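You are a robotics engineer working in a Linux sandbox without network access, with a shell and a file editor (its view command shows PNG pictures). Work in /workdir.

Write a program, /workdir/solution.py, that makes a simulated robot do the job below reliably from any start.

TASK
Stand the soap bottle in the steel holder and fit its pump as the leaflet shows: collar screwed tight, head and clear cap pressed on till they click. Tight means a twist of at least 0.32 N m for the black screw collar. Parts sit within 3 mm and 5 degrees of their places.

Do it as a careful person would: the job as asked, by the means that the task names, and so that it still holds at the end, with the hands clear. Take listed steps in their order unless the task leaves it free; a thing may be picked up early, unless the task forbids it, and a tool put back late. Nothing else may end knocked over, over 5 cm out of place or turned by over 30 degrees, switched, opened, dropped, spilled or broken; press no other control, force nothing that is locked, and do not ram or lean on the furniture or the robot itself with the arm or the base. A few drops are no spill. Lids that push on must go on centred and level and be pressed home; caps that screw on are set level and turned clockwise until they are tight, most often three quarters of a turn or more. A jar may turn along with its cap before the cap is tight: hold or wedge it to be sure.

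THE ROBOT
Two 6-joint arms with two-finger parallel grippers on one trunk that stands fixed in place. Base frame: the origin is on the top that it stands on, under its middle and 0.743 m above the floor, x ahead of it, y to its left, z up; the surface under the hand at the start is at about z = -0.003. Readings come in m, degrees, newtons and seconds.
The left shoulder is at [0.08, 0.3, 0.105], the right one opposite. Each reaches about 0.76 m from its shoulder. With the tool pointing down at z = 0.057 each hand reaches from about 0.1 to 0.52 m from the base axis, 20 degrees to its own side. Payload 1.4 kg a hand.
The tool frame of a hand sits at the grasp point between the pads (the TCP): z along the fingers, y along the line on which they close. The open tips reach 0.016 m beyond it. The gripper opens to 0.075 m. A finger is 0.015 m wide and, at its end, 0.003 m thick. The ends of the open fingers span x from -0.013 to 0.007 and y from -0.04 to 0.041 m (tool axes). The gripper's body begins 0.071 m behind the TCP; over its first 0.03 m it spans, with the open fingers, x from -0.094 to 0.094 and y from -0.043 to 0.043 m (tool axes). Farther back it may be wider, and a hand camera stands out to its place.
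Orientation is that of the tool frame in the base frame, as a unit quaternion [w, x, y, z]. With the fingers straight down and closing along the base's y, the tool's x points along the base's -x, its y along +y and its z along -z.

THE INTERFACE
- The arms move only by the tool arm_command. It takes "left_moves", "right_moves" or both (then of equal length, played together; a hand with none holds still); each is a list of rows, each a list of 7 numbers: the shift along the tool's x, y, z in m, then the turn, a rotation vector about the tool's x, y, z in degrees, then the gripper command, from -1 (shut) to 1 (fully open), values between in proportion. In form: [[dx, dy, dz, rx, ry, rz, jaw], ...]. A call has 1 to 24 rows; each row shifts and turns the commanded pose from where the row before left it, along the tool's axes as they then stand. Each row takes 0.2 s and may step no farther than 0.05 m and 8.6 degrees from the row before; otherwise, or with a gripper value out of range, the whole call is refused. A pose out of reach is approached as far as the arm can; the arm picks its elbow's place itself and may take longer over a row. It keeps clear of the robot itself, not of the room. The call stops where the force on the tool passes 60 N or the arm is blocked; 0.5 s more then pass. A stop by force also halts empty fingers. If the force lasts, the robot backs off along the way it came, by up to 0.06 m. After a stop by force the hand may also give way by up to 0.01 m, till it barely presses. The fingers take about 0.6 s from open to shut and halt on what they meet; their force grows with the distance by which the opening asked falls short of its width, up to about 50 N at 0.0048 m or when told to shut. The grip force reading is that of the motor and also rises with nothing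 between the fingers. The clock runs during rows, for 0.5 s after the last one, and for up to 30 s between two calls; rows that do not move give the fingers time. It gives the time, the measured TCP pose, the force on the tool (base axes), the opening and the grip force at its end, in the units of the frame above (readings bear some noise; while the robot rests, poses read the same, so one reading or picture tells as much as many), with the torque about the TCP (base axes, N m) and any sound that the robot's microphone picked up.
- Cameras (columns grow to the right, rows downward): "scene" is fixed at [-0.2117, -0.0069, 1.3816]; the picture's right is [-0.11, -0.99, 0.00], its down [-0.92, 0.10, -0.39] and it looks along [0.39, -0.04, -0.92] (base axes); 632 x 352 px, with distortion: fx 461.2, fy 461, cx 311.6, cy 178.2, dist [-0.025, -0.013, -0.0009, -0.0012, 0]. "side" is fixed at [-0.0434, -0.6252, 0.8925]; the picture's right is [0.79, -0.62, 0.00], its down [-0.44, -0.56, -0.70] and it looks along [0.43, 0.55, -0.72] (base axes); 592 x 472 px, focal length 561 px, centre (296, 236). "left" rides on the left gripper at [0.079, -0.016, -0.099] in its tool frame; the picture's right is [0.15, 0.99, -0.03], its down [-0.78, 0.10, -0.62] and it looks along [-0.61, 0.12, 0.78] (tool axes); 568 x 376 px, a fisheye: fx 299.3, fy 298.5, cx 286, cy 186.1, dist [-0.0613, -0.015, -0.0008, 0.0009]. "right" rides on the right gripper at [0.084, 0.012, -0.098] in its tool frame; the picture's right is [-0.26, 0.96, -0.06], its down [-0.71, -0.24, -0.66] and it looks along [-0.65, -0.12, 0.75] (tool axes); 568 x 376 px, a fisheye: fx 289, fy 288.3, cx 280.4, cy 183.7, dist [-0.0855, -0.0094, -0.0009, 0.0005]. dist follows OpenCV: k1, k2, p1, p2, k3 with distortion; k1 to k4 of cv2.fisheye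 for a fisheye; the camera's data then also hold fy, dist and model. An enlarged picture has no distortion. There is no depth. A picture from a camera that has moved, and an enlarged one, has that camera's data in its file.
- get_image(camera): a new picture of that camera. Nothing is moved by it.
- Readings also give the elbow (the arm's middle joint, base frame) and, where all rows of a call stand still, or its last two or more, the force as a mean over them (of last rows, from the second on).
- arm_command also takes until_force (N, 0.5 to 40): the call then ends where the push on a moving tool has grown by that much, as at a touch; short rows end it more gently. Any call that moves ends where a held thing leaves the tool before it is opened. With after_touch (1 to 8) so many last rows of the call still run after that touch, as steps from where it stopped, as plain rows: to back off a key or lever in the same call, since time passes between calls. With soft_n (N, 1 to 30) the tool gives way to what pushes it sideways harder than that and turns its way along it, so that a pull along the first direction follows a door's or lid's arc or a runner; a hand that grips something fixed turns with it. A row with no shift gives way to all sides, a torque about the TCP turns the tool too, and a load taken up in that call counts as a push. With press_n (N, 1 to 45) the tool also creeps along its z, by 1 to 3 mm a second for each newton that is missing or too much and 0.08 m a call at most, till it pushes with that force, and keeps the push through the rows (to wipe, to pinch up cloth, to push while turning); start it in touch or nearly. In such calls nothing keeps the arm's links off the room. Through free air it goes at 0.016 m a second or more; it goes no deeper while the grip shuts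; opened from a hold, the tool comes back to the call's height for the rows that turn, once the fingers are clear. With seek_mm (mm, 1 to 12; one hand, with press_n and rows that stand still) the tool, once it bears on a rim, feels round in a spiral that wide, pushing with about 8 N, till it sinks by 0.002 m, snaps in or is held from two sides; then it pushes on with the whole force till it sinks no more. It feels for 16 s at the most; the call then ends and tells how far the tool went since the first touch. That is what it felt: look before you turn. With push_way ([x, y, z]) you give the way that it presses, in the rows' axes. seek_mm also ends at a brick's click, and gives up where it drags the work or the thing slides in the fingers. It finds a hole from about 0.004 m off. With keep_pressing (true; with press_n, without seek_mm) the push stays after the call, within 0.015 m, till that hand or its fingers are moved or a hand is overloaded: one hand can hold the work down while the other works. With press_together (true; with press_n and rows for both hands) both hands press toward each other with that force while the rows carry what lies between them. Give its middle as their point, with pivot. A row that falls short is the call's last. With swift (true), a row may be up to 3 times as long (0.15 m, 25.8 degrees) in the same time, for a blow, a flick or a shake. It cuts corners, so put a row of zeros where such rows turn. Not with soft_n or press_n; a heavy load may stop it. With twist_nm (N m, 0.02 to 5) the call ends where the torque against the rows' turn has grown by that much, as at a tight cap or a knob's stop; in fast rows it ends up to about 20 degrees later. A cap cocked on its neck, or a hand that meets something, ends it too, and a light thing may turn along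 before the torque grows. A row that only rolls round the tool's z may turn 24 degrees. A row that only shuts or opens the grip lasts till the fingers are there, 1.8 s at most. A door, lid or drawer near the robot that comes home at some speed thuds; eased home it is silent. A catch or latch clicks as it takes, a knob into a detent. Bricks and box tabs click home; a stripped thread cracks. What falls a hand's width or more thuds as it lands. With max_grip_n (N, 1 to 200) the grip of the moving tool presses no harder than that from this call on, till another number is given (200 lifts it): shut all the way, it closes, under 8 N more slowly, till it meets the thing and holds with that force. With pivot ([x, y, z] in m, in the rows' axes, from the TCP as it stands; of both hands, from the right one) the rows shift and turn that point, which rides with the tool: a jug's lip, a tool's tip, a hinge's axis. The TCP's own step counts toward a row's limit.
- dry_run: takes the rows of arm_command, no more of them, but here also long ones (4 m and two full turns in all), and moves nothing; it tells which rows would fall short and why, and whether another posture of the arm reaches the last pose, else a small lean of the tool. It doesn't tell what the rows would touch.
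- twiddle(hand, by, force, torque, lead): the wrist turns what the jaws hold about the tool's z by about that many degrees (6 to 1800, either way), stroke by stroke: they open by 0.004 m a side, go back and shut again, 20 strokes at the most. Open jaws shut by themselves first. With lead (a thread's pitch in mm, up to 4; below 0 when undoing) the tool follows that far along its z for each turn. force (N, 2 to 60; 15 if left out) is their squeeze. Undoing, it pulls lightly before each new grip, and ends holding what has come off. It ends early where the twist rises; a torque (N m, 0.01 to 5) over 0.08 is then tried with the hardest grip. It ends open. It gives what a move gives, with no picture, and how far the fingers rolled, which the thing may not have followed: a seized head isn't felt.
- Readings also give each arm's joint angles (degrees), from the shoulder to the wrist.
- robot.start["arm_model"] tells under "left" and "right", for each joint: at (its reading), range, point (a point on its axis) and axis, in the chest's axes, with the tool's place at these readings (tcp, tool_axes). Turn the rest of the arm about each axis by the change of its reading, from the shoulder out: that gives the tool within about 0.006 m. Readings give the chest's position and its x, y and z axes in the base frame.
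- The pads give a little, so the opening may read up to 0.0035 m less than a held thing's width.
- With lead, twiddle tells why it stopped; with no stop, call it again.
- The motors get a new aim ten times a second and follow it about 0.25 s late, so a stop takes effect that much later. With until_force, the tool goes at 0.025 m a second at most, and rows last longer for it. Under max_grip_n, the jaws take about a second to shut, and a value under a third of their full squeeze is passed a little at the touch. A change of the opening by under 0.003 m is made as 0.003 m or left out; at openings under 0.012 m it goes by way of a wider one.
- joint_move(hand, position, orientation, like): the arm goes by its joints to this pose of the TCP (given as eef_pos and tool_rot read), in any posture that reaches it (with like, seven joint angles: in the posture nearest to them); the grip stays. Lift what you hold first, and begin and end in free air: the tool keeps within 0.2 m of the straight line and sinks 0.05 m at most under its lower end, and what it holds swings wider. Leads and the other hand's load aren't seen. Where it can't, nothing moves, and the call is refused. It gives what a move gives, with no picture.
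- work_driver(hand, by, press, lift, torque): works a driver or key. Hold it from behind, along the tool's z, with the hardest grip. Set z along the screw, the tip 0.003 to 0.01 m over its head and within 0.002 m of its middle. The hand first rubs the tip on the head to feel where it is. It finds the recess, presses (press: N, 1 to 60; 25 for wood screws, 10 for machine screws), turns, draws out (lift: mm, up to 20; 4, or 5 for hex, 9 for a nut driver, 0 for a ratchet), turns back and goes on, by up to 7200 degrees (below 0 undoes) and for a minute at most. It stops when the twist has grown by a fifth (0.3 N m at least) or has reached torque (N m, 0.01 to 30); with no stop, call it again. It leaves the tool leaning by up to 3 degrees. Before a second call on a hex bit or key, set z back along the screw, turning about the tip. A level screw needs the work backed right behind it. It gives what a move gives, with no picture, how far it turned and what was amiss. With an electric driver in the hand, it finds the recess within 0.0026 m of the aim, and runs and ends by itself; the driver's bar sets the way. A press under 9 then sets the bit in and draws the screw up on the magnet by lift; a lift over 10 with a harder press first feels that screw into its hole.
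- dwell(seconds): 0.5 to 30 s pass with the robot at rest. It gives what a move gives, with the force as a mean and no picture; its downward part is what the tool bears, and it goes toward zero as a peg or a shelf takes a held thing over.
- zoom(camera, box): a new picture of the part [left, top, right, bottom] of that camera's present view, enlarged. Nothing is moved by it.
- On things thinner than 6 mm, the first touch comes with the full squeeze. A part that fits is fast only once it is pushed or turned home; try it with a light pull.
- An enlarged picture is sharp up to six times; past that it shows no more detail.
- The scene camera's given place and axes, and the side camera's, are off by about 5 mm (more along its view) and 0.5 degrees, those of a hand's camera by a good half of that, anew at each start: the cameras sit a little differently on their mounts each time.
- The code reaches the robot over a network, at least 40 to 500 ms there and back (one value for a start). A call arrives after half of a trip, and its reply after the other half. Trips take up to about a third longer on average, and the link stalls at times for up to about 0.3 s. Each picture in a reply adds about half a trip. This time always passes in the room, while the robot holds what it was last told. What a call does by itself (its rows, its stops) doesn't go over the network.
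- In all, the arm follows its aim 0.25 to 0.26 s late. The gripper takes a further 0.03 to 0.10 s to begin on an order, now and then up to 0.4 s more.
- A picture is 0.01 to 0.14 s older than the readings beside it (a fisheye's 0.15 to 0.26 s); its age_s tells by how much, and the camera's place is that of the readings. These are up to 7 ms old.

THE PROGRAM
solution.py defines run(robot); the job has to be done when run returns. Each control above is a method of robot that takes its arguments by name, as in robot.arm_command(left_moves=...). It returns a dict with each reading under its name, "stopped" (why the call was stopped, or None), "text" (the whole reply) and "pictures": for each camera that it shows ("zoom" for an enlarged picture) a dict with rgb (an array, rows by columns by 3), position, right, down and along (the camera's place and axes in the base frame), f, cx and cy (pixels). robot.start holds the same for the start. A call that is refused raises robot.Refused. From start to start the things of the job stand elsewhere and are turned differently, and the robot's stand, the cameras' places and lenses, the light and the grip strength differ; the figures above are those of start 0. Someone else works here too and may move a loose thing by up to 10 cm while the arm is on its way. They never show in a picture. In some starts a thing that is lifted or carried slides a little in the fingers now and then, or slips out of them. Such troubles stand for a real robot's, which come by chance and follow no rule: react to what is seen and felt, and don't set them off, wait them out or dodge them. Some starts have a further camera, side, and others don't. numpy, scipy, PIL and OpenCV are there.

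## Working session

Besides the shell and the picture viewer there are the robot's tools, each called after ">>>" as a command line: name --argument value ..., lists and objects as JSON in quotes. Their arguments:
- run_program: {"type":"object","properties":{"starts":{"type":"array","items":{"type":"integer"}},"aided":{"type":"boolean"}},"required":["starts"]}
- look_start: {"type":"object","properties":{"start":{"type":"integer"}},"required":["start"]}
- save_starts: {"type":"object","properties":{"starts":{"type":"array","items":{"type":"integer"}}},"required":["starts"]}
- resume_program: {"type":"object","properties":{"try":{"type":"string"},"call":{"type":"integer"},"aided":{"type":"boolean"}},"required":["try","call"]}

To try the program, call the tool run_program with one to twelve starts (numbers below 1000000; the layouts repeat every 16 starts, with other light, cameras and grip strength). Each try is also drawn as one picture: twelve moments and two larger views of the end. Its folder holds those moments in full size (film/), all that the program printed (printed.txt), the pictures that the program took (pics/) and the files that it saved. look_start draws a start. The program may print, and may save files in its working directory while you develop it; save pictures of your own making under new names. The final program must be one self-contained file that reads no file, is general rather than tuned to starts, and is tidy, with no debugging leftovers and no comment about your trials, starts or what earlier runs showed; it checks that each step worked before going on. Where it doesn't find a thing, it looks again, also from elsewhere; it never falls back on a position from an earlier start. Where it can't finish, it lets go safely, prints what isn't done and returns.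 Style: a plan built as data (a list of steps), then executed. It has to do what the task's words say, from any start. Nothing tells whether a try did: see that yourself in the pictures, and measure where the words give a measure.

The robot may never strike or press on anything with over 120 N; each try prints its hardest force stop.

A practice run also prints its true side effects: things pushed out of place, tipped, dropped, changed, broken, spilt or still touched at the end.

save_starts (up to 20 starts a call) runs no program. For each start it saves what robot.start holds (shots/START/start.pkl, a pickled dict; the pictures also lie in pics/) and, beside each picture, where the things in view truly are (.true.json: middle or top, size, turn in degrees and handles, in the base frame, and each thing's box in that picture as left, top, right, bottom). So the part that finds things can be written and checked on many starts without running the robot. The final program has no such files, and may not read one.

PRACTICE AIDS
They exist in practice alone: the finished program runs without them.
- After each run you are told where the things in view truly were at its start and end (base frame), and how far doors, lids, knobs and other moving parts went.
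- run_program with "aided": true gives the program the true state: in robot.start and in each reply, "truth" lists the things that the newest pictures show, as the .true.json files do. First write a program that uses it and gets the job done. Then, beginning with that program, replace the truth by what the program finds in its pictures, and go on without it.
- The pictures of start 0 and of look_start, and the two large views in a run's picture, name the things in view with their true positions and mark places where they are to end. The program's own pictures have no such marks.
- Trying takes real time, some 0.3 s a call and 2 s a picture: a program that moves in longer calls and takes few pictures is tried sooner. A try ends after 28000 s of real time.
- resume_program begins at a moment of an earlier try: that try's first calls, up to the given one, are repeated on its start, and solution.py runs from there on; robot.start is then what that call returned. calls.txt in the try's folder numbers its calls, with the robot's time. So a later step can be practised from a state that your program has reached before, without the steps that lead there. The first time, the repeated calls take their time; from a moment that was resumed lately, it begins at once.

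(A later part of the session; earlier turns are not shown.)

```bash
cd /workdir && cat src/70_bench.py src/75_survey.py src/80_calib.py
```

```text
# ---------------------------------------------------------------- the table and ways across it

ROOMY = 0.04  # more room than this is as good as any


def gaps_to(bodies, obstacles, levels=()):
    """The room that bodies have, beyond their berths, over each level and to each obstacle."""
    points = np.vstack([apply(body.frame, body.shape.skin) for body in bodies])
    berths = np.concatenate([np.full(len(body.shape.skin), body.shape.berth) for body in bodies])
    gaps = [np.min(points[:, 2] - berths) - level for level in levels]
    for shape, frame in obstacles:
        local = apply(inv(frame), points)
        near = norm(local - shape.middle, axis=1) < shape.radius + ROOMY + berths
        gaps.append(np.min(shape.gaps(local[near]) - berths[near]) if near.any() else ROOMY)
    return np.minimum(gaps, ROOMY)


def within_limits(q):
    return np.clip(q, Chain.LOW + 3 * DEG, Chain.HIGH - 3 * DEG)


def detour(clear, start, goal):
    """Grows ways at random from two postures, mostly upward, till they meet: the stops to the goal."""
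    dice = np.random.default_rng(0)
    outs, backs = [[start]], [[goal]]
    for ways, others in ((outs, backs), (backs, outs)) * 100:
        way = ways[dice.integers(len(ways))]
        q = within_limits(way[-1] + dice.uniform(0, 0.5) * (Chain.RAISED - way[-1] + dice.normal(0, 0.6, 6)))
        if clear([way[-1], q]):
            ways.append([*way, q])
            others.sort(key=lambda other: -norm(other[-1] - q))
            if clear([q, others[-1][-1]]):
                return outs[-1][1:] + backs[-1][::-1]
    return None


class Bench:
    """The robot and all that is known about the table before it."""

    def __init__(self, robot):
        self.robot = robot
        self.arms = [Arm(robot, name) for name in ("left", "right")]
        self.cameras = {name: camera_pose(picture) for name, picture in robot.start["pictures"].items()
                        if name in ("scene", "side")}
        bases = [arm.chain.base for arm in self.arms]
        self.stand, self.fence = Body(stand_shape(bases), np.eye(4)), Body(fence_shape(bases), np.eye(4))
        self.things = all_things()
        self.stack = [self.things["holder"]]  # what is put together so far, from the bottom up
        self.table, self.scale = 0.0, 1.0
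        self.leeway = 0.0  # how much of their berths the hands give up for a part that is hard to get at

    def other(self, arm):
        return self.arms[arm is self.arms[0]]

    def nearest_first(self, point):
        """The arms; one that has had mishaps counts as farther off."""
        return sorted(self.arms, key=lambda arm: norm(arm.chain.base - point) + 0.22 * len(arm.mishaps))

    def resting(self, but=()):
        """The things whose places are known and that no hand holds."""
        left_out = [*but, *(arm.load for arm in self.arms)]
        return [thing for thing in self.things.values()
                if thing.pose is not None and thing not in left_out]

    @property
    def floor(self):
        """The height to travel and look above: clear of small parts, and of whatever is missing."""
        heights = [thing.heights(np.eye(4))[1] for thing in self.things.values()
                   if thing.pose is None and thing.name != "leaflet"]
        return self.table + max([0.045, *heights])

    def ground(self, point):
        """The point of the table or of a board that lies under a point."""
        boards = [thing for thing in self.resting() if thing.name in ("rack", "board")]
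        low = np.array([*point[:2], self.table + 2 * MM])
        raised = any(board.shape.gaps(apply(inv(board.body().frame), [low]))[0] < 0 for board in boards)
        return np.array([*point[:2], self.table + raised * 7.6 * MM * self.scale])

    def obstacles(self, arm, but=()):
        other = self.other(arm)
        held = [other.load.body(other.tool @ other.hold)] if other.load else []
        return [*(thing.body() for thing in self.resting(but)), self.stand, self.fence,
                *other.bodies(other.q, other.opening), *held]

    def halo(self):
        """More room round the leaflet, which stands where the outstretched arms are least exact."""
        return [thing.body(thing.pose @ shift(side * 0.035, -0.03, 0.02))
                for thing in self.resting() if thing.name == "leaflet" for side in (-1, 1)]

    def rooms(self, arm, q, obstacles, opening=None, laden=False):
        """An arm's room in a posture, with its load if laden: over the floor, over the table,
        to each obstacle and to itself."""
        upper, *bodies = arm.bodies(q, arm.opening if opening is None else opening)
        tool = bodies[2].frame
        if laden and arm.load:
            bodies.append(arm.load.body(tool @ arm.hold))
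        camera = apply(tool @ arm.mount, [[0, 0, -0.02]])
        own = min(link.shape.gaps(apply(inv(link.frame), camera))[0] for link in (upper, bodies[0]))
        ahead = (place(tool @ inv(Chain.TOOL)) - arm.chain.base) @ axis(turn_z(q[0]), 0)
        return np.r_[gaps_to(bodies, obstacles, (self.floor, self.table)), gaps_to(bodies[2:], [upper]),
                     own - 0.03, ahead - 0.02]

    def room(self, arm, q, obstacles, opening=None, laden=False):
        """The least of these, the floor aside."""
        return self.rooms(arm, q, obstacles, opening, laden)[1:].min()

    def route(self, arm, goal, winding=False):
        """Postures to pass on the way to a goal: the lowest way that keeps clear.

        What is close at one of its ends may be close near that end.
        """
        obstacles = self.obstacles(arm) + self.halo()
        ends = [(q, self.rooms(arm, q, obstacles, laden=True)) for q in (arm.q, goal)]

        def tilt(q):
            return angle_between(axis(arm.tool_at(q) @ arm.hold), UP)

        def passable(q, wanted):
            if arm.load and arm.load.name == "bottle" and tilt(q) > max(tilt(arm.q), tilt(goal)) + 18 * DEG:
                return False
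            eased = [rooms - 2 * MM + (4 * wanted - np.minimum(rooms, 0)) * norm(q - end) for end, rooms in ends]
            return np.all(self.rooms(arm, q, obstacles, laden=True) > np.minimum(wanted, np.minimum(*eased)))

        def clear(stops, wanted=0.008):
            return all(passable(q, wanted) for start, end in zip(stops, stops[1:])
                       for q in arm.spaced(start, end, 0.5)[::-1])
        lifts = [(0, 0), (6, 0), (12, 0), (20, 0), (8, 12), (30, 0), (15, 20), (25, 30), (45, 15)]
        for wanted, (up, back) in itertools.product((0.035, 0.02, 0.008), lifts):
            lift = np.array([0, -back, -up, up + back, 0, 0]) * DEG
            stops = [*(within_limits(q + lift) for q, _ in ends if up), goal]
            if clear([arm.q, *stops], wanted):
                return stops
        if winding:
            return detour(functools.partial(clear, wanted=0.02), arm.q, goal) or detour(clear, arm.q, goal)
        return None

    def draw_up(self, arm):
        """Lifts a hand a little, unless that brings it closer to something; False if it doesn't."""
        obstacles, q = self.obstacles(arm), arm.joints(arm.above(arm.tool, 0.025))
        wanted = min(self.room(arm, arm.q, obstacles, laden=True) - 3 * MM, 0.01)
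        if q is None or self.room(arm, q, obstacles, laden=True) < wanted:
            return False
        arm.rise(0.025)
        return True

    def travel(self, arm, goal):
        """Takes an arm to a posture through free air."""
        for _ in range(4):
            stops = self.route(arm, goal, winding=True)
            if stops or not self.draw_up(arm):
                break
        if stops is None:
            raise Setback(f"there is no clear way for the {arm.name} arm")
        for stop in stops:
            arm.follow(arm.spaced(arm.q, stop, 0.5 if arm.load else 1.0))

    def park(self, *arms):
        """Raises arms and turns them to their own sides, one that has a free way there first."""
        away = [arm for arm in arms if arm.away]
        for winding in (True, False) * (len(away) > 1):
            away.sort(key=lambda arm: self.route(arm, arm.parked, winding) is None)
        for arm in away:
            self.travel(arm, arm.parked)
        for arm in arms:
            arm.drift = np.eye(4)

    def look_from(self, arm, point, distances, cost, avoid=()):
        """Aims a hand's camera at a point, along the free line of sight whose cost is least.

        It takes the first of the distances that it can; False if there is none.
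        """
        lens, options = place(arm.mount), []
        arm.grip(arm.WIDEST)
        sight = unit([0.02, 0, 0.016] - lens)
        for swing, lean, roll in itertools.product(range(-120, 121, 15), range(0, 76, 15), range(-90, 91, 45)):
            tool = hand_pose((0, 0, 0), arm.bearing(point) + swing * DEG, lean * DEG, roll * DEG)
            q = arm.joints(at(point - apply(tool, lens + distances[0] * sight), tool), 3 * DEG)
            if q is not None:
                effort = 0.12 * norm(q[4:]) + 0.05 * norm(q - arm.q) + 0.5 * arm.distrust(q)
                options.append((cost(apply(tool, sight)) + effort, q))
        obstacles, halo = self.obstacles(arm) + list(avoid), self.halo()
        for _, q in sorted(options, key=lambda option: option[0]):
            eye = place(arm.tool_at(q) @ arm.mount)
            near = point + 0.045 * unit(eye - point)
            if (self.rooms(arm, q, obstacles + halo).min() > 0.018
                    and not any(shape.hides(apply(inv(frame), [near]), apply(inv(frame), eye), 6 * MM)[0]
                                for shape, frame in obstacles) and self.route(arm, q)):
                self.travel(arm, q)
                return True
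        return len(distances) > 1 and self.look_from(arm, point, distances[1:], cost, avoid)

    def view(self, arm, point, radius, subjects):
        """A hand's view of some things; all else that is known may hide them."""
        view = arm.view(point, radius)
        other = self.other(arm)
        view.fixtures = [(thing.body(), 1.5 * MM) for thing in self.resting(subjects)
                         if thing.name not in ("board", "leaflet")]
        view.fixtures += [(body, 1.5 * MM) for body in other.bodies(other.q, other.opening)[3:]]
        if arm.load and arm.load not in subjects:
            view.riders.append((arm.load.body(inv(arm.mount) @ arm.hold), 2 * MM))
        return view


def slanted(facing, descent):
    """A cost for lines of sight: how far they are off the one with that heading and descent."""
    return functools.partial(angle_between, axis(turn_z(facing) @ turn_y(descent), 0))
# ---------------------------------------------------------------- finding the things

FIELD = np.array([[-0.05, -0.56], [0.70, 0.48]])  # the corners of the part of the table that is searched
LANDMARKS = ("holder", "rack", "board")


def plan_view(robot, name, camera, scale=1500):
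    """The table as a fixed camera sees it, pieced together and redrawn as a plan."""
    whole = robot.get_image(camera=name)["pictures"][name]
    xs, ys = (np.arange(far - 2 / scale, near, -5 / scale) for near, far in FIELD.T)
    points = apply(inv(camera), np.dstack([*np.meshgrid(xs, ys, indexing="ij"), np.outer(xs, 0 * ys)]))

    def redrawn(picture):
        fine = cv2.resize(np.float32(lens_pixels(picture, points)), None, fx=5, fy=5)
        height, width, _ = picture["rgb"].shape
        return sample(picture["rgb"], fine), cv2.inRange(fine, (0, 0), (width - 1, height - 1)) > 0
    pixels, size = lens_pixels(whole, points), np.array(whole["rgb"].shape[1::-1])
    tile = size * whole["f"] / (scale * norm(place(camera) - [*FIELD.mean(axis=0), 0]))
    low, high = (np.clip(bound(pixels, axis=(0, 1)), 0, size) for bound in (np.min, np.max))
    counts = np.ceil((high - low) / tile / 0.97).astype(int)
    rough, covered = redrawn(whole)
    plan = rough.copy()
    for corner in itertools.product(*map(np.linspace, low, np.maximum(high - tile, low), counts)):
        box = np.r_[corner, np.minimum(corner + tile, size)]
        if np.all((pixels > box[:2]) & (pixels < box[2:]), axis=2).sum() > 80:
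            part, inside = redrawn(robot.zoom(camera=name, box=box.tolist())["pictures"]["zoom"])
            gain = np.median(rough[inside] / (part[inside] + 0.5), axis=0)
            plan[inside] = np.minimum(gain * part[inside], 255)
    return level_view(plan, place(camera), scale, covered)


def level_view(plan, eye, scale, shown):
    """A plan of the table as the view of a camera that looks straight down."""
    plan[~shown] = np.median(plan[shown], axis=0)
    cy, cx = (FIELD[1] - eye[:2]) * scale
    view = View({"rgb": plan, "f": scale * eye[2], "cx": cx, "cy": cy},
                at(eye, turn_z(-90 * DEG) @ turn_x(math.pi)))
    view.open = cv2.erode(np.float32(shown), None, iterations=6)
    return view


def outlooks(bench):
    """Views of the table from one place after another, for as long as more are wanted."""
    def cleared(view):
        view.blank([bench.stand, *(body for arm in bench.arms for body in arm.bodies(arm.q, arm.opening))], 5)
        for thing in bench.resting():
            view.leave_out(thing.body())
        return view
    for name, camera in bench.cameras.items():
        bench.park(*bench.arms)
        yield cleared(plan_view(bench.robot, name, camera))
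    for spot in block((0.38, 0.14), (-0.3, -0.01, 0.28), [bench.table]):
        arm = bench.nearest_first(spot)[0]
        bench.park(bench.other(arm))
        if bench.look_from(arm, spot, (0.36, 0.42), slanted(arm.bearing(spot), 70 * DEG)):
            yield cleared(arm.view(spot, 0.2))


def pump_in_post(bench, view, pose):
    """The score and pose of the pump in the post of a rack that stands at a pose."""
    post = apply(bench.things["rack"].body(pose).frame, POST * MM)
    return refine(view, bench.things["pump"], shift(*post), 3)


def likeness(tone, other):
    """How alike two colours are (0 to 1); their hues count for more than their lightness."""
    apart = np.subtract(tone, other)
    return 1 / (1 + (apart.mean() / 0.35) ** 2 + (apart.std() / 0.06) ** 2)


def first_panel(view, leaflet, pose):
    """How sure it is that a pose is that of the leaflet's corner: its lines don't go on to the left,
    bold numerals head the panels, and the paper's colour ends there."""
    def patch(xs, ys):
        return apply(pose @ LEAFLET_FACE, block(xs, ys, (0,)) * MM)
    signs = [1 - refine(view, leaflet, pose @ shift(-0.1), 4)[0] / 0.65]
    for left in (6, 105):
        tones = sample(view.smooth, [view.pixels(patch(range(left, left + 28), range(100, 138)))])
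        signs.append(np.ptp(np.percentile(tones.mean(axis=2), (5, 50))) / 0.6)
    paper = view.tone(patch(range(10, 170, 5), range(10, 130, 5)))
    beside = patch(range(-70, -10, 5), (2, 5)), patch(range(20, 100, 5), (-30, -12))
    return min(signs) * (1.7 - 1.4 * max(likeness(view.tone(points), paper) for points in beside))


def backing(bench, view, thing, pose):
    """How much, besides its edges, speaks for a thing being at a pose (0 to 1)."""
    if thing.name == "rack":
        return pump_in_post(bench, view, pose)[0]
    if thing.name == "leaflet":
        return first_panel(view, thing, pose)
    frame, points = thing.body(pose).frame, thing.shape.points
    tone = view.tone(apply(frame, 0.6 * points + 0.4 * points.mean(axis=0)))
    return likeness(tone - view.ground_tone, thing.colour)


def sightings(bench, view, thing):
    """The scores and poses with which a view may show a thing, the likeliest first."""
    if thing.name == "pump" and bench.things["rack"].pose is not None:
        score, pose = pump_in_post(bench, view, bench.things["rack"].pose)
        if score > 0.42:
            yield score, pose
    others = [other.body() for other in bench.resting([thing])]

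    def possible(pose):
        return (all(shape.gaps(apply(inv(frame), [thing.middle(pose)]))[0] > 0 for shape, frame in others)
                and any(norm(place(pose) - arm.chain.base) < 0.575 for arm in bench.arms)
                and all(norm(place(pose) - point) > 0.03 for point in thing.not_at))
    step = max(0.12 * view.pose[2, 3], 0.05)
    spots = block(*(np.arange(near + step / 2, far, step) for near, far in FIELD.T), [bench.table])
    found = [(0.7 * score + 0.3 * backing(bench, view, thing, pose), pose) for score, pose
             in search(view, thing, spots[view.holds(view.pixels(spots))], 0.55 * step, possible)]
    yield from (entry for entry in best_first(found) if entry[0] > 0.3)


def survey(bench):
    """Looks for all things, from one outlook after another till leaflet and landmarks show clearly."""
    def missing(*names):
        return [thing for thing in map(bench.things.get, names) if thing.pose is None]
    faint = []
    for view in outlooks(bench) if missing(*LANDMARKS) else ():
        for thing in missing(*bench.things):
            for score, pose in itertools.islice(sightings(bench, view, thing), 1):
                view.leave_out(thing.body(pose))
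                if score < 0.47 and thing.name in LANDMARKS:
                    faint.append((score, thing, pose))
                else:
                    thing.pose = pose
        if not missing("leaflet", *LANDMARKS):
            break
    for _, thing, pose in best_first(faint):
        if thing.pose is None:
            thing.pose = pose
    for thing in missing(*LANDMARKS):
        raise Setback(f"the {thing.name} is nowhere to be seen")
# ---------------------------------------------------------------- measuring the arms by their cameras

def resect(view, bodies, point, distance, angle):
    """Corrects a view's camera, about a point, till it sees bodies where they are: a Match."""
    start = np.r_[-slide(view, bodies, point, 3 * distance * MM), 0, 0, 0]
    reaches = [4 + 5 * angle] * 3 + [4 + 2 * angle] * 2 + [5, 4, 3, 2]
    return fit([view], lambda values: ([about(point, from_steps(values)) @ view.pose], bodies),
               doubts(distance, angle), reaches, start)


def find_mount(arm, views):
    """Finds where a hand's camera sits, from views that show its wide open fingers."""
    found = []
    for view in views:
        view.pose, view.riders = arm.mount, []
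        fingers = both_fingers(finger_edges(), np.eye(4), arm.opening)
        found.append(resect(view, fingers, np.zeros(3), 3.5, 0.3).values)
    arm.mount = from_steps(np.median(found, axis=0)) @ arm.mount


def calibrate(bench):
    """Looks at holder and boards from several sides and works out the joints' offsets, the
    table's height and the parts' size."""
    survey(bench)
    marks = [bench.things[name] for name in LANDMARKS]
    shots = []
    for arm in bench.arms:
        near, far = sorted(marks[1:], key=lambda mark: norm(place(mark.pose) - arm.chain.base))
        fingers = []
        bench.park(bench.other(arm))
        for mark, swing, descent, distance in (
                (near, -50, 50, 0.25), (near, 50, 50, 0.3), (marks[0], 60, 45, 0.24), (far, 0, 30, 0.34),
                (marks[0], 0, 25, 0.36), (marks[0], 0, 50, 0.22), (marks[0], -60, 45, 0.27)):
            point = apply(mark.pose, [0, 0, 0.03])
            sight = slanted(arm.bearing(point) + swing * DEG, descent * DEG)
            if bench.look_from(arm, point, (distance, distance + 0.07), sight):
                shots.append((arm, arm.q, bench.view(arm, point, 0.13, marks), point))
                if len(fingers) < 3:
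                    fingers.append(arm.view(apply(arm.tool, [0, 0, -0.015]), 0.065))
        if len(fingers) < 3:
            raise Setback(f"the {arm.name} hand gets too few views of holder and boards")
        find_mount(arm, fingers)
    bench.park(*bench.arms)
    overview = plan_view(bench.robot, "scene", bench.cameras["scene"])
    overview.fixtures = [(thing.body(), 1.5 * MM) for thing in bench.resting(marks)]
    correction = adjust(bench, marks, shots, overview)
    bench.cameras["scene"] = correction @ bench.cameras["scene"]
    for thing in bench.resting(marks):
        pose = correction @ thing.pose
        ray = thing.middle(pose) - place(bench.cameras["scene"])
        if thing.name == "pump" and thing.tilt < 45 * DEG:
            sink = pose[2, 3] - bench.table - POST[2] * MM * bench.scale
        else:
            sink = thing.heights(pose)[0] - bench.ground(thing.middle(pose))[2]
        thing.pose = shift(*-ray * sink / ray[2]) @ pose
    for name in GRIPS:
        bench.things[name].size = scaled(bench.scale)


def adjust(bench, marks, shots, overview):
    """Fits joint offsets, table height, size and landmarks to all shots at once.

    Gives the correction for the camera of the overview.
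    """
    flat = [at([*place(mark.pose)[:2], 0], turn_z(heading(axis(mark.pose, 0)))) for mark in marks]
    spreads = [[1.5 * DEG] * 12, [0.01, 0.025, 0.025, 0.025], [0.012, 0.012, 2 * DEG] * len(marks),
               doubts(8, 0.5), doubts(1.2, 0.25) * len(shots)]
    cuts = np.cumsum([len(spread) for spread in spreads])[:-1]

    def arrange(values):
        offsets, (table, grown, *sides), moves, scene, errors = np.split(values, cuts)
        bench.table, bench.scale = table, 1 + grown
        for arm, offset in zip(bench.arms, offsets.reshape(2, 6)):
            arm.offset = offset
        for mark, pose, (x, y, yaw) in zip(marks, flat, moves.reshape(-1, 3)):
            mark.pose = shift(x, y, table) @ pose @ turn_z(yaw)
            mark.size = np.diag([*np.add(sides, 1), 1, 1]) if mark.name == "board" else scaled(1 + grown)
        cameras = [about(point, from_steps(error)) @ arm.tool_at(q) @ arm.mount
                   for (arm, q, _, point), error in zip(shots, errors.reshape(-1, 6))]
        return [*cameras, overview.pose @ from_steps(scene)], [mark.body() for mark in marks]
    start = [np.zeros(cuts[-1])]
    bodies = [mark.body(pose) for mark, pose in zip(marks, flat)]
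    for arm, q, view, point in shots:
        view.pose = arm.chain.tool(q) @ arm.mount
        start.append(resect(view, bodies, point, 15, 3).values)
    match = fit([view for _, _, view, _ in shots] + [overview], arrange, np.concatenate(spreads),
                (12, 8, 6, 4, 3, 2), np.concatenate(start))
    cameras, _ = arrange(match.values)
    for mark, scores in zip(marks, np.sort(match.scores[:-1].T)):
        if scores[-2] < 0.42:
            mark.not_at.append(place(mark.pose))
            mark.pose = None
            raise Setback(f"the {mark.name} isn't where it seemed to be")
    return cameras[-1] @ inv(overview.pose)
```

```bash
cd /workdir && cat src/82_inspect.py src/85_grasp.py
```

```text
# ---------------------------------------------------------------- close looks

def lay(views, cameras, part, pose, spread, others=()):
    """Fits a part, and other things that stay about put, to several views at once.

    Gives the Match and the poses of the cameras, of the part and of the others.
    """
    middle = part.middle(pose)
    starts = ([(middle, camera, doubts(1.0 if len(views) > 1 or others else 0.05, 0.2)) for camera in cameras]
              + [(middle, pose, spread)]
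              + [(other.middle(), other.pose, [*doubts(0.4, 0.01)[:5], 2 * DEG]) for other in others])

    def poses(values):
        return [about(point, from_steps(steps)) @ start
                for (point, start, _), steps in zip(starts, values.reshape(-1, 6))]

    def arrange(values):
        found = poses(values)
        return found[:len(views)], list(map(Thing.body, (part, *others), found[len(views):]))
    match = fit(views, arrange, np.ravel([start[2] for start in starts]), (14, 12, 10, 8, 6, 5, 4, 3, 2))
    return match, poses(match.values)


def correct(view, things, point):
    """Sets a view's camera right by known things, if they show well enough: the correction."""
    match = resect(view, list(map(Thing.body, things)), point, 3, 0.4)
    correction = about(point, from_steps(match.values * (match.score > 0.35)))
    view.pose = correction @ view.pose
    return correction


def reconcile(views, part, poses):
    """From a part's pose in each view by itself, one for all: slightly moved cameras, and that pose."""
    middles = np.array([part.middle(pose) for pose in poses])
    across = [np.eye(3) - 0.999 * np.outer(ray, ray) for ray in unit(middles - [place(view.pose) for view in views])]
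    common = np.linalg.solve(sum(across), sum(map(np.dot, across, middles)))
    moves = np.clip(list(map(np.dot, across, common - middles)), -3 * MM, 3 * MM)
    return [shift(*move) @ view.pose for move, view in zip(moves, views)], shift(*common - middles[0]) @ poses[0]


def slide_over(views, part, pose, reach):
    """The same, after the part has been slid to its best place in each view."""
    return reconcile(views, part, [shift(*slide(view, [part.body(pose)], part.middle(pose), reach)) @ pose
                                   for view in views])


def lid_sign(view, camera, cap, pose):
    """How clearly a view shows the cap's closed end about where a pose puts it: that end has two rims."""
    frame, arc = cap.body(pose).frame, ring(1, 0, 360)
    eye = apply(inv(frame), place(camera))
    arc = arc[arc[:, :2] @ unit(eye[:2]) * np.sign(48 * MM - eye[2]) > 0.25]

    def contrast(radius, height):
        rim = (radius * arc + height * UP) * MM
        pixels, normals = edge_pixels(view.lens, inv(camera) @ frame, rim, np.cross(UP, arc))
        outside, inside = sample(view.smooth, [pixels + 2 * normals, pixels - 2 * normals])
        return norm(np.median(outside - inside, axis=0))
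    return max(min(contrast(16.35, height), contrast(18.6, height + 2.5)) for height in np.arange(43, 51.3, 0.25))


def best_spin(views, cameras, part, pose):
    """A part's pose, spun about its axis to where the views bear it out best."""
    def support(spun):
        return fit(views, lambda _: (cameras, [part.body(spun)]), [], ()).support
    return max((pose @ turn_z(spin * DEG) for spin in np.arange(0, 360, 2.5)), key=support)


def recognise(views, part, point):
    """How a part rests near a point: the Match, its pose, and whether that is beyond doubt."""
    def fitted(cameras, pose):
        match, (*cameras, pose) = lay(views, cameras, part, pose, doubts(3, 8))
        return match.support, match, cameras, pose

    def both_ways(pose):
        return pose, about(part.middle(pose), turn(math.pi * axis(pose, 0))) @ pose
    poses = [at(point - part.middle(rest), rest) for rest in part.fine_rests + part.rare_rests]
    guesses, found = [], []
    for results in zip(*(sweep(view, part, poses, 0.022, 60, by_colour=0) for view in views)):
        scores, slid = zip(*results)
        guesses.append((sum(scores), *reconcile(views, part, slid)))
    for _, cameras, pose in best_first(guesses):
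        if len(found) < 8 and sum(axis(pose) @ axis(other) > 0.9 for *_, other in found) < 3:
            found.append(fitted(cameras, pose))
    *_, cameras, pose = best_first(found)[0]
    for way in both_ways(pose):
        for start, moved in ((cameras, way), slide_over(views, part, way, 8 * MM)):
            found.append(fitted(start, best_spin(views, start, part, moved)))
    support, match, cameras, pose = best_first(found)[0]
    if not part.shape.opaque:
        (more, pose), (less, _) = best_first((sum(lid_sign(*seen, part, way) for seen in zip(views, cameras)), way)
                                             for way in both_ways(pose))
        return match, pose, more > 1.8 * less + 0.015
    return match, pose, all(support > 1.2 + rival for rival, *_, other in found if axis(pose) @ axis(other) < 0.9)


def close_view(bench, part, point, earlier):
    """A hand's view of a part near a point, from another side than earlier views."""
    def cost(sight):
        apart = [angle_between(sight, point - place(view.pose)) for view in earlier]
        return abs(angle_between(sight, -UP) - 45 * DEG) - min([55 * DEG, *apart])
    for arm in bench.nearest_first(point):
        bench.park(bench.other(arm))
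        if bench.look_from(arm, point, part.shape.radius + np.array([0.19, 0.22, 0.27]), cost):
            return bench.view(arm, point, part.shape.radius + 0.024, [part])
    return None


def inspect(bench, part):
    """Looks at a part from nearby till it is clear how it rests; False if it isn't there."""
    views, point, seen = [], part.middle(), False
    while len(views) < 4 and (view := close_view(bench, part, point, views)):
        views.append(view)
        if len(views) > 1:
            match, pose, sure = recognise(views[-3:], part, point)
            seen = match.scores[-1].max() > 0.3 and match.score > 0.38
            if seen:
                point = part.middle(pose)
                sunk = bench.ground(point)[2] - part.heights(pose)[0]
                part.pose = shift(z=sunk * (0 < sunk < 4 * MM)) @ pose
                if sure and match.score > 0.47:
                    return True
            elif match.scores.max() < 0.38 or len(views) > 2:
                return False
    return seen and match.score > 0.44 and (sure or abs(sunk) < 8 * MM)


def locate(bench, part):
    """Finds a part where it was last seen, or else wherever a camera shows it now."""
    if part.pose is not None and inspect(bench, part):
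        return
    part.pose = None
    for view in outlooks(bench):
        for _, part.pose in itertools.islice(sightings(bench, view, part), 3):
            if inspect(bench, part):
                return
        part.pose = None
    raise Setback(f"the {part.name} is nowhere to be seen")


def locate_stack(bench):
    """Finds the holder anew, with all that stands in it."""
    holder, things = bench.stack[0], bench.things
    whole = Thing(holder.name, joined([thing.body() for thing in bench.stack]), holder.colour,
                  holder.rough_rests, holder.fine_rests)
    whole.pose, whole.size = holder.pose, holder.size
    bench.things = {thing.name: thing for thing in (*things.values(), whole) if thing not in bench.stack}
    try:
        locate(bench, whole)
    finally:
        bench.things = things
    turned = turn_z(wrap(heading(axis(inv(holder.pose) @ whole.pose, 0)), 90 * DEG))
    moved = shift(*(whole.middle() - whole.middle(holder.pose))[:2]) @ about(place(holder.pose), turned)
    for thing in bench.stack:
        thing.pose = moved @ thing.pose


def measure(bench, arms, part, tilt, stack=()):
    """Measures a part that is in or under the first of the hands, with the stack if it is over it."""
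    arm, subjects = arms[0], [part, *stack]
    if arm.load is part:
        part.pose = arm.tool @ arm.hold
    point = (part.middle() + stack[-1].top) / 2 if stack else part.middle()
    radius = norm(part.middle() - point) + min(part.shape.radius, 0.05) + 0.016
    views = [bench.view(viewer, point, radius, subjects) for viewer in arms]
    starts = [([view.pose for view in views], part.pose)]
    if stack:
        for view in views:
            correct(view, stack, point)
        starts.append(([view.pose for view in views],
                       views[0].pose @ inv(arm.mount) @ arm.hold if arm.load is part else part.pose))
    starts.append((starts[-1][0], slide_over(views, part, starts[-1][1], 0.012)[1]))
    match, poses = max((lay(views, cameras, part, pose, [*doubts(3, tilt)[:5], 4 * DEG], stack)
                        for cameras, pose in starts), key=lambda result: result[0].support)
    seen = match.scores.max(axis=0)
    if seen[0] < 0.3 or stack and seen[1:].max() < 0.35:
        raise Setback(f"the {part.name if seen[0] < 0.3 else stack[-1].name} isn't seen where it should be")
    for viewer, camera in zip(arms, poses if stack else ()):
        viewer.drift = camera @ inv(viewer.tool @ viewer.mount) @ viewer.drift
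    for thing, pose in zip(subjects, poses[len(arms):]):
        thing.pose = pose
    if arm.load is part:
        arm.hold = inv(arm.tool) @ part.pose
# ---------------------------------------------------------------- taking parts and putting them down

PADS = np.array([1, 0, 8]) * MM  # the middle of the pads' ends, in the tool's frame
CLEARANCE = 16 * MM  # how much wider than a part the fingers open
LEANS = np.arange(-30, 52, 3) * DEG
NO_WAY = np.inf, None
SETTLES = 23 * DEG  # a part that is let go no farther than this from a rest falls into it


def pads_at(point, facing, lean):
    return hand_pose(point, facing, lean) @ shift(*-PADS)


def tips_under(tool, level):
    """How far a tool has to be raised for its fingertips to clear a level."""
    return max(level + 2.5 * MM - apply(tool, block((-5, 7), (0,), (16,)) * MM)[:, 2].min(), 0)


def choices(bench, arm, options, lift, opening, but=(), margin=4 * DEG, push=0):
    """The (cost, tool) options that the arm can come down to, easiest first.

    Awkward postures, tight places and lack of strength for a push add to the cost.
    """
    obstacles, queue = bench.obstacles(arm, but), []
    for number, (cost, tool) in enumerate(options):
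        postures = (arm.joints(shift(z=up) @ tool, margin) for up in (lift, lift / 2, 0.01, 0))
        postures = list(itertools.takewhile(lambda q: q is not None, postures))
        if len(postures) == 4 and ((distrust := max(map(arm.distrust, postures))) < 1.4 or bench.leeway):
            cost += abs(angle_between(axis(tool), -UP) - 12 * DEG) + 0.3 * norm(postures[-1][4:]) + 3 * distrust
            if push > 10:
                cost += 8 * max(1 - arm.strength(postures[-1], apply(tool, PADS)) / (1.25 * push), 0)
            heapq.heappush(queue, (cost, number, tool, postures))
    while queue:
        cost, number, tool, postures = heapq.heappop(queue)
        if not postures:
            yield cost, tool
        elif (least := bench.room(arm, postures.pop(), obstacles, opening)) > -bench.leeway:
            room = min(least + 8 * MM, *(bench.room(arm, q, obstacles, opening) for q in postures))
            if room > MM - bench.leeway:
                heapq.heappush(queue, (cost + 150 * max(0.009 - room, 0), number, tool, []))


def grasps(part):
    """Tool poses at which a part can be taken as it rests; the fingers close across its axis."""
    along = axis(part.pose)
    if abs(along[2]) > 0.7:
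        frame = part.pose if along[2] > 0 else part.pose @ turn_x(math.pi)
        sides, leans = part.grip.standing, LEANS[::2]
    else:
        frame, sides, leans = turn_z(heading(along)), part.grip.lying, LEANS
    for height, side, lean in itertools.product(part.grip.heights, sides, leans):
        tool = at(part.on_axis(height), frame) @ pads_at((0, 0, 0), side * DEG, lean)
        yield 0.01 * height, shift(z=tips_under(tool, part.heights()[0])) @ tool


def seat_pose(bench, part, height, spin):
    """The pose of a part on the axis of its base, turned by a spin against the bottle."""
    bottle = bench.stack[:2][-1]
    return at(bench.things[part.seat.base].on_axis(height), turn_z(heading(axis(bottle.pose, 0)) + spin))


def ways_to_seat(bench, arm, part, hold, margin=4 * DEG):
    """Tool poses at which a part, held so, rests in its seat."""
    seat = part.seat
    tools = (seat_pose(bench, part, seat.rest, spin * DEG) @ inv(hold) for spin in range(0, 360, seat.period))
    options = [(0, tool) for tool in tools if angle_between(axis(tool), -UP) < seat.lean * DEG - margin]
    lift = (seat.stops[0] - seat.rest) * MM * bench.scale
    return choices(bench, arm, options, lift, part.width + CLEARANCE, [part], margin, seat.push)


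def free_spots(bench, arm, part):
    """The roomiest level places within easy reach."""
    things = [thing.body() for thing in bench.resting([part]) if thing.name != "board"] + [bench.stand]
    found = []
    for swing, reach in itertools.product(range(-40, 41, 10), np.arange(0.18, 0.37, 0.03)):
        spot = bench.ground(arm.chain.base + reach * axis(turn_z(swing * DEG), 0))
        if all(bench.ground(spot + beside)[2] == spot[2] for beside in ring(part.shape.radius + 0.012, 0, 8)):
            room = min(shape.gaps(apply(inv(frame), [spot + 0.01 * UP]))[0] for shape, frame in things)
            found.append((min(room, 0.12) - 0.15 * norm(spot - part.middle()), spot))
    return [spot for _, spot in best_first(found)[:5]]


def ways_to_rest(bench, arm, part, hold, tilt, spots):
    """Tool poses at which a part, held so, touches the ground and settles with about that tilt.

    One that is left lying is laid across the arm's reach, where the hand can lean the most.
    """
    options = []
    for lean in LEANS:
        off = abs(angle_between(axis(hand_pose(UP, 0, lean) @ hold), UP) - tilt)
        for spot, swing in itertools.product(spots if off < SETTLES else (), range(-105, 106, 15)):
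            tool = hand_pose(spot, arm.bearing(spot) + swing * DEG, lean)
            foot = np.r_[part.middle(tool @ hold)[:2], part.heights(tool @ hold)[0]]
            lengthwise = abs(axis(tool @ hold) @ unit(spot - arm.chain.base))
            fall = tips_under(tool, foot[2])
            cost = 5 * off + 4 * math.sin(tilt) * lengthwise + 0.6 * fall / MM
            options.append((cost, shift(*spot - foot + fall * UP) @ tool))
    return choices(bench, arm, options, 0.04, part.width + CLEARANCE, [part])


def best_grasp(bench, arm, part, tilt):
    """The easiest tool pose on a part from which an arm can seat it or, with a tilt given, rest it so."""
    options = [(cost, tool) for cost, tool in grasps(part) if arm.joints(tool) is not None]
    if tilt is not None:
        spots = free_spots(bench, arm, part)
        options = [(5 * min(abs(angle_between(axis(hand_pose(UP, 0, lean) @ inv(tool) @ part.pose), UP) - tilt)
                            for lean in LEANS[1:-1:2]), tool) for _, tool in options]
    least, best = np.inf, None
    for cost, tool in choices(bench, arm, options, part.grip.lift * MM, part.width + CLEARANCE, [part]):
        if cost > least or tilt is not None and best is not None:
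            break
        hold = inv(tool) @ part.pose
        ways = (ways_to_seat(bench, arm, part, hold) if tilt is None
                else ways_to_rest(bench, arm, part, hold, tilt, spots))
        cost += 2 * next(ways, NO_WAY)[0]
        if cost < least:
            least, best = cost, tool
    return best


def next_tilts(part):
    """What a grasp may serve for, best first: to seat a part (None), to rest it a quarter turn
    nearer to upright, or just to move it."""
    quarters = round(part.tilt / (90 * DEG))
    return [None, *(90 * DEG * less for less in (range(quarters + 1)[-2:] if part.stands else [1]))]


def plan_grasp(bench, part):
    """An arm, its tool pose on the part, and the tilt with which to rest the part first, if any."""
    for bench.leeway, part.grip, tilt, arm in itertools.product(
            (0, 5 * MM), GRIPS[part.name], next_tilts(part), bench.nearest_first(part.middle())):
        if any(arm.joints(tool) is not None for _, tool in grasps(part)):
            bench.park(bench.other(arm))
            tool = best_grasp(bench, arm, part, tilt)
            if tool is not None:
                return arm, tool, tilt
    raise Setback(f"no hand can take the {part.name} where it is")


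def plan_rest(bench, arm, part, tilt):
    """The tool pose at which to rest a held part with a tilt, if it can be so that the next grasp gets on."""
    ways, tried = ways_to_rest(bench, arm, part, arm.hold, tilt, free_spots(bench, arm, part)), []
    for _, tool in itertools.islice(distinct(ways, 40, 25), 20):
        pose = tool @ arm.hold
        along = math.cos(tilt) * UP + math.sin(tilt) * unit(axis(pose) * [1, 1, 0])
        settled = about(part.middle(pose), align(axis(pose), along)) @ pose
        part.pose = shift(z=part.heights(pose)[0] - part.heights(settled)[0]) @ settled
        if any(best_grasp(bench, arm, part, then) is not None for then in next_tilts(part)[:-1]):
            return tool
        tried.append(tool)
    if not tried:
        raise Setback(f"there is no place to stand the {part.name} up")
    return tried[0]


def pick(bench, arm, part, tool):
    """Comes down on a part, following it by eye, grips it and lifts it."""
    grip, width = part.grip, part.width
    heights = [0.04] * int(part.heights()[1] - tool[2, 3] > 0.02) + [0.02, 0, 0]
    arm.grip(width + CLEARANCE)
    bench.travel(arm, arm.needed(arm.above(tool, heights[0] + 0.025)))
    for height in heights:
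        before = part.pose
        measure(bench, [arm], part, 0.05)
        tool = part.pose @ inv(before) @ tool
        if norm(place(tool) + height * UP - place(arm.tool)) > 4 * MM:
            arm.line(shift(z=height) @ tool)
    arm.settle(tool, PADS, MM, 5)
    arm.grip(0, grip.force)
    if not 0.78 * width < arm.opening < width + 6 * MM:
        raise Setback(f"the fingers did not close on the {part.name}")
    arm.load, arm.hold, arm.source = part, inv(arm.tool) @ part.pose, part.pose
    arm.rise(grip.lift * MM)
    measure(bench, [arm], part, 4)


def let_go(arm, lift):
    part, arm.load = arm.load, None
    arm.relax()
    part.pose = arm.tool @ arm.hold
    arm.grip(max(arm.opening, part.width) + CLEARANCE)
    arm.rise(lift)


def put_down(bench, arm, tool, lift):
    bench.travel(arm, arm.needed(shift(z=lift) @ tool))
    arm.line(shift(z=-3 * MM) @ tool, 4 * MM, free=False)
    let_go(arm, 0.04)


def fetch(bench, part):
    """Takes a located part so that it can be seated, standing it up first if need be: the arm."""
    for _ in range(5):
        arm, tool, tilt = plan_grasp(bench, part)
        pick(bench, arm, part, tool)
        if tilt is None:
            return arm
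        put_down(bench, arm, plan_rest(bench, arm, part, tilt), 0.04)
        locate(bench, part)
    raise Setback(f"the {part.name} won't stand up")


def put_back(bench, arm):
    """Puts a hand's load where it was taken from, or else on any free spot."""
    part = arm.load
    lift, spots = part.grip.lift * MM, free_spots(bench, arm, part)
    ways = [choices(bench, arm, [(0, arm.source @ inv(arm.hold))], lift, part.width, [part], DEG)]
    ways += [ways_to_rest(bench, arm, part, arm.hold, tilt * DEG, spots)
             for tilt in ((0, 90, 180) if part.stands else (90, 70))]
    for height, options in zip((lift, 0.04, 0.04, 0.04), ways):
        for _, tool in options:
            return put_down(bench, arm, tool, height)
    raise Setback(f"there is no place to put the {part.name} down")


def sort_out_load(bench, arm):
    """Relaxes an arm and opens its hand, unless that holds a part which would fall."""
    with contextlib.suppress(Setback):
        arm.relax()
    if part := arm.load:
        part.pose = arm.tool @ arm.hold
        beside, above, *_ = misfit(bench, part, part.seat.rest)
        if not arm.gripping:
            arm.load, part.pose = None, seat_pose(bench, part, part.seat.rest, 0) if beside < 0.02 else None
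        elif part.stuck or max(beside, above) < 3 * MM and part.seat.push < 10:
            arm.load = None
    if arm.gripping and not arm.load:
        arm.grip(arm.opening + CLEARANCE)


def stand_down(bench):
    """After a setback: frees both hands, puts down what they hold and parks them."""
    for arm in bench.arms:
        if arm.away:
            arm.mishaps.append(arm.q)
        sort_out_load(bench, arm)
    for arm in sorted(bench.arms, key=lambda arm: -arm.tool[2, 3]):
        with contextlib.suppress(Setback):
            for _ in range(6):
                if bench.room(arm, arm.q, bench.obstacles(arm), laden=True) < 0.012:
                    arm.rise(0.025)
    for arm in bench.arms:
        if arm.load:
            bench.park(bench.other(arm))
            put_back(bench, arm)
    bench.park(*bench.arms)
```

```bash
cd /workdir && cat src/88_fitting.py; 
```

```text
# ---------------------------------------------------------------- putting the parts together

TIP = np.array([7, 0, 16]) * MM  # the corner of the fingers that leads when the hand leans
TIGHT = 0.46  # N m by which the twist is made to grow; the collar needs 0.32
PRESS = 48  # N, the hardest push on a part that is to click
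HOLD = 28  # N, the push that keeps the holder from turning
THREAD_LEAN = 14 * DEG  # with this lean the wrist stays over the collar while the hand turns


def misfit(bench, part, height):
    """How far a part is beside and above its place at a height, its tilt, and its spin off square."""
    square = seat_pose(bench, part, height, 0)
    off = place(part.pose) - place(square)
    spin = wrap(heading(axis(inv(square) @ part.pose, 0)), 90 * DEG) * (part.seat.period == 90)
    return norm(off[:2]), off[2], part.tilt, spin


def watch(bench, arm, point, tools):
    """Brings the other hand's camera to bear on a point at which an arm works: the arms that see it."""
    helper = bench.other(arm)
    own = heading(point - place(arm.tool @ arm.mount))

    def cost(sight):
        return (abs(angle_between(sight, -UP) - 65 * DEG)
                + 0.5 * abs(abs(wrap(heading(sight) - own)) - 90 * DEG))
    swept = [body for tool in tools for body in arm.bodies(arm.needed(tool), arm.WIDEST)]
    return [arm, helper] if bench.look_from(helper, point, (0.24, 0.3, 0.37, 0.19), cost, swept) else [arm]


def line_up(bench, arms, part, height, within):
    """Brings a held part onto its base's axis at a height, upright and square."""
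    arm = arms[0]
    for _ in range(5):
        beside, above, tilt, spin = misfit(bench, part, height)
        if beside < within and abs(above) < 2.5 * MM and max(tilt, abs(spin)) < 1.5 * DEG:
            return
        goal = at(place(seat_pose(bench, part, height, 0)),
                  turn_z(-spin) @ align(axis(part.pose), UP) @ part.pose) @ inv(arm.hold)
        if norm(place(goal) - place(arm.tool)) > 3 * MM or max(tilt, abs(spin)) > 3 * DEG:
            arm.line(goal)
        arm.settle(goal, place(arm.hold), 0.5 * within, 6)
        measure(bench, arms, part, 2, bench.stack)
    if misfit(bench, part, height)[0] > 2 * within:
        raise Setback(f"the {part.name} can't be lined up")


def lower(bench, arms, part):
    """Lowers a lined-up part till it rests; where it catches, it is lifted and lined up anew."""
    arm, seat = arms[0], part.seat
    for _ in range(8):
        before = misfit(bench, part, seat.rest)[1]
        arm.line(shift(z=-before) @ arm.tool, 2 * MM, free=False)
        arm.push(place(arm.tool @ arm.hold), 3)
        measure(bench, arms, part, 2, bench.stack)
        beside, above, *_ = misfit(bench, part, seat.rest)
        if above < 2 * MM and beside < 3 * MM:
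            return
        if above > before - MM or beside > 2.5 * MM:
            arm.line(shift(z=-misfit(bench, part, seat.stops[-1])[1]) @ arm.tool)
            measure(bench, arms, part, 2, bench.stack)
            line_up(bench, arms, part, seat.stops[-1], MM)
    raise Setback(f"the {part.name} doesn't go in")


def square_up(bench, arms, part):
    """Twists a gripped part in its seat till it is square with the bottle, which may turn along at first."""
    arm = arms[0]
    for _ in range(4):
        measure(bench, arms, part, 2, bench.stack)
        spin = misfit(bench, part, 0)[3]
        if abs(spin) < 1.8 * DEG:
            break
        arm.line(about(place(part.pose), turn_z(-spin)) @ arm.tool, free=False)


def confirm(bench, arms, part, low, high):
    """Looks whether a part sits straight, between two heights; if so, it is part of the stack."""
    below = [thing for thing in bench.stack if thing is not part]
    measure(bench, arms, part, 3, below)
    beside, above, tilt, spin = misfit(bench, part, low)
    askew = 0 if part.stuck else max(tilt, abs(spin))
    if beside > 2.6 * MM or not -1.5 < above / MM < high - low + 1.5 or askew > 4.7 * DEG:
        raise Setback(f"the {part.name} sits {beside / MM:.1f} mm aside, {above / MM:.1f} mm high "
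                      f"and {max(tilt, abs(spin)) / DEG:.0f} degrees off")
    part.pose = at(place(part.pose), align(axis(part.pose), UP) @ part.pose)
    bench.stack = [*below, part]
    bench.park(*bench.arms)


def onlookers(bench, point):
    """Brings both hands' cameras to bear on a point: the arms that see it."""
    arms = [arm for other in bench.arms for arm in watch(bench, other, point, [])[1:]]
    if not arms:
        raise Setback("no hand can look at the bottle")
    return arms


def bring(bench, arm, part):
    """Carries a part to above its seat, if it can be so that the other hand sees it too: the arms that do."""
    arms, lift = [], (part.seat.stops[0] - part.seat.rest) * MM * bench.scale
    for _, low in itertools.islice(distinct(ways_to_seat(bench, arm, part, arm.hold, 2 * DEG), 99, 25), 4):
        bench.travel(arm, arm.needed(shift(z=lift) @ low))
        arms = watch(bench, arm, bench.stack[-1].top, [low])
        if len(arms) == 2:
            break
    if not arms:
        raise Setback(f"the {part.name} can't be seated as it is held")
    return arms


def set_on(bench, part):
    """Fetches a part, lowers it into its seat under the eyes of both hands, and lets it go there."""
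    seat = part.seat
    locate(bench, part)
    if misfit(bench, part, seat.rest)[0] < 6 * MM:  # it is there already, and may sit as it should
        try:
            return confirm(bench, onlookers(bench, part.middle()), part, seat.home, seat.rest)
        except Setback:
            if part.stuck:
                raise
    arm = fetch(bench, part)
    arms = bring(bench, arm, part)
    measure(bench, arms, part, 4, bench.stack)
    for height in seat.stops:
        line_up(bench, arms, part, height, (3 if height == seat.stops[0] else 1) * MM)
    lower(bench, arms, part)
    if not part.clicked:
        part.stuck = seat.push > 10
        arm.push(place(part.pose), seat.push)
    arm.relax()
    if part.clicked:
        arm.hold = inv(arm.tool) @ shift(z=-misfit(bench, part, seat.home)[1]) @ part.pose
    if part.stuck and seat.period == 90:
        square_up(bench, arms, part)
    let_go(arm, min((seat.stops[0] - seat.rest) * MM, 0.04))
    return confirm(bench, arms, part, seat.home, seat.rest)


def press_on(bench, part):
    """Presses on the top of a part with the fingertips till it clicks."""
    if part.clicked:
        return
    gap = 0.5 * part.width - 5 * MM
    for arm in bench.nearest_first(part.top):
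        options = [(0, hand_pose(part.top, arm.bearing(part.top) + swing * DEG, lean * DEG) @ shift(*-TIP))
                   for swing in range(-60, 61, 20) for lean in range(6, 40, 3)]
        _, tool = next(choices(bench, arm, options, 0.025, gap, [part, bench.stack[-2]], push=PRESS), NO_WAY)
        if tool is not None:
            break
    else:
        raise Setback(f"no hand can reach the top of the {part.name}")
    bench.travel(arm, arm.needed(shift(z=0.025) @ tool))
    arms = watch(bench, arm, part.middle(), [tool])
    arm.grip(gap)
    for height in (8 * MM, 3 * MM):
        measure(bench, arms, part, 2, bench.stack[:-1])
        tool = shift(*part.top + height * UP - apply(tool, TIP)) @ tool
        arm.line(tool)
    arm.settle(tool, TIP)
    arm.line(shift(z=-3 * MM) @ tool, free=False)
    part.clicked = arm.push(part.top, PRESS)
    arm.relax()
    arm.line(shift(z=0.015) @ tool)
    part.pose = shift(z=-misfit(bench, part, part.seat.home)[1]) @ part.pose
    confirm(bench, arms, part, part.seat.home, part.seat.home - (not part.clicked))


def thread_arc(bench, arm, collar, avoid):
    """The longest run of headings, clockwise, through which a hand can turn the collar."""
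    obstacles = bench.obstacles(arm, bench.stack) + avoid
    point, opening = collar.on_axis(collar.grip.heights[0]), collar.width + CLEARANCE

    def usable(facing):
        postures = [arm.joints(pads_at(point + up * UP, facing, THREAD_LEAN), 3 * DEG) for up in (-0.01, 0.01)]
        return all(q is not None for q in postures) and bench.room(arm, postures[0], obstacles, opening) > 0.012
    facings = arm.bearing(point) + np.arange(90, -91, -6) * DEG
    return max((list(run) for good, run in itertools.groupby(facings, usable) if good), key=len, default=[])


def braces(bench, arm):
    """Ways to press the holder down with shut fingers whose edge lies against a corner of the bottle.

    For each: about the twist that it can take, the tool pose, and the pose from which it is approached.
    """
    edges = {-90: [(7, 0, 16), (7, 0, -30)], 90: [(-5, 0, 16), (-48, 0, -30)]}
    for side, skew in itertools.product(range(0, 360, 90), np.array([3, 13, 24, 35, 46]) * DEG):
        frame = bench.stack[1].body().frame @ turn_z(side * DEG + skew)
        corner = apply(turn_z(-skew), [-18.6, 18.6, 0])
        tip = np.array([math.sqrt(45 ** 2 - (corner[1] + 10) ** 2), corner[1] + 4.3, 23.5])
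        for (roll, (front, back)), lean in itertools.product(edges.items(), (50, 58, 66)):
            tool = hand_pose(UP, 0, lean * DEG, roll * DEG)
            facing = heading(axis(frame, 0)) - heading(apply(tool, front) - apply(tool, back))
            tool = at(apply(frame, tip * MM), turn_z(facing) @ tool) @ shift(*np.multiply(front, -MM))
            before = shift(*0.02 * UP + 0.015 * axis(frame, 1)) @ tool
            if arm.joints(before) is not None and any(choices(bench, arm, [(0, tool)], 0.025, 0, bench.stack)):
                q = arm.joints(tool)
                force = min(0.8 * arm.strength(q, apply(tool, TIP * UP)), HOLD) / (1 + 0.3 * arm.distrust(q))
                yield 0.4 * force * (tip[0] - corner[0] + 30) * MM, tool, before


def plan_screwing(bench, collar):
    """The arm that turns, its run of headings, and the other hand's poses on and over the holder."""
    found = []
    for arm, helper in itertools.permutations(bench.arms):
        for twist, tool, before in braces(bench, helper):
            arc = thread_arc(bench, arm, collar, helper.bodies(helper.needed(tool), 0))
            if len(arc) > 7:
                found.append((len(arc) * min(twist, 0.8) ** 4, arm, arc, tool, before))
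    for _, arm, arc, tool, before in best_first(found):
        helper = bench.other(arm)
        if bench.route(helper, helper.needed(before), winding=True):
            return arm, arc, tool, before
    raise Setback("the hands can't get at the collar and the holder together")


def stroke(arm, centre, angle, readings):
    """Turns what the hand grips clockwise by up to an angle, ever more gently; True if it is tight.

    The twist is counted from the usual one among the readings, which is mostly the joints' friction.
    """
    start, turned, strained = arm.tool, 0.0, []
    usual, twist = min(np.median(readings), 0.25), 0.0
    while turned < angle and twist < TIGHT:
        step = np.clip((TIGHT - twist) / 0.055, 2, 9) * DEG
        arm.follow([arm.needed(about(centre, turn_z(-turned - step * share)) @ start) for share in (0.5, 1)],
                   free=False)
        turned, twist = turned + step, arm.torque[2] - usual
        readings.append(arm.torque[2])
        strained += [twist] * int(twist > 0.2)
        if len(strained) > 10:
            if np.median(strained[-5:]) < 0.35:
                raise Setback("the holder turns along with the collar")
            return True
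    return twist >= TIGHT


def screw_tight(bench, collar):
    """Turns the collar till two strokes running find it tight; the other hand holds the holder down."""
    for arm in bench.arms:
        arm.grip(0)
    arm, arc, on_holder, over_holder = plan_screwing(bench, collar)
    helper = bench.other(arm)

    def on_collar(facing):
        return pads_at(collar.on_axis(collar.grip.heights[0]), facing, THREAD_LEAN)
    bench.travel(helper, helper.needed(over_holder))
    point = bench.stack[0].top
    helper.drift = correct(bench.view(helper, point, 0.06, bench.stack), bench.stack, point) @ helper.drift
    helper.line(shift(z=3 * MM) @ on_holder)
    helper.settle(shift(z=3 * MM) @ on_holder, TIP, 1.5 * MM, 4)
    helper.line(shift(z=-3 * MM) @ on_holder, free=False)
    helper.push(apply(helper.tool, TIP * UP), HOLD)
    arm.grip(collar.width + CLEARANCE)
    bench.travel(arm, arm.needed(arm.above(on_collar(np.median(arc)), 0.045)))
    measure(bench, [arm], collar, 1, bench.stack[:-1])
    arm.line(on_collar(np.median(arc)))
    readings, tight = [0.12], 0
    for _ in range(int(2000 * DEG / (arc[0] - arc[-1]))):
        here = np.argmin(np.abs(wrap(np.array(arc) - heading(axis(arm.tool)))))
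        arm.follow([arm.needed(on_collar(facing)) for facing in arc[here::-1]])
        measure(bench, [arm], collar, 1, bench.stack[:-1])
        arm.settle(on_collar(arc[0]), PADS, MM, 5)
        arm.grip(0)
        tight = tight + 1 if stroke(arm, collar.middle(), arc[0] - arc[-1] - 6 * DEG, readings) else 0
        arm.relax()
        arm.grip(collar.width + CLEARANCE)
        if tight == 2:
            break
    arm.rise(0.045)
    helper.relax()
    helper.line(over_holder)
    if tight < 2:
        raise Setback("the collar turns without getting tight")
    confirm(bench, [arm], collar, collar.seat.home, collar.seat.home)
```

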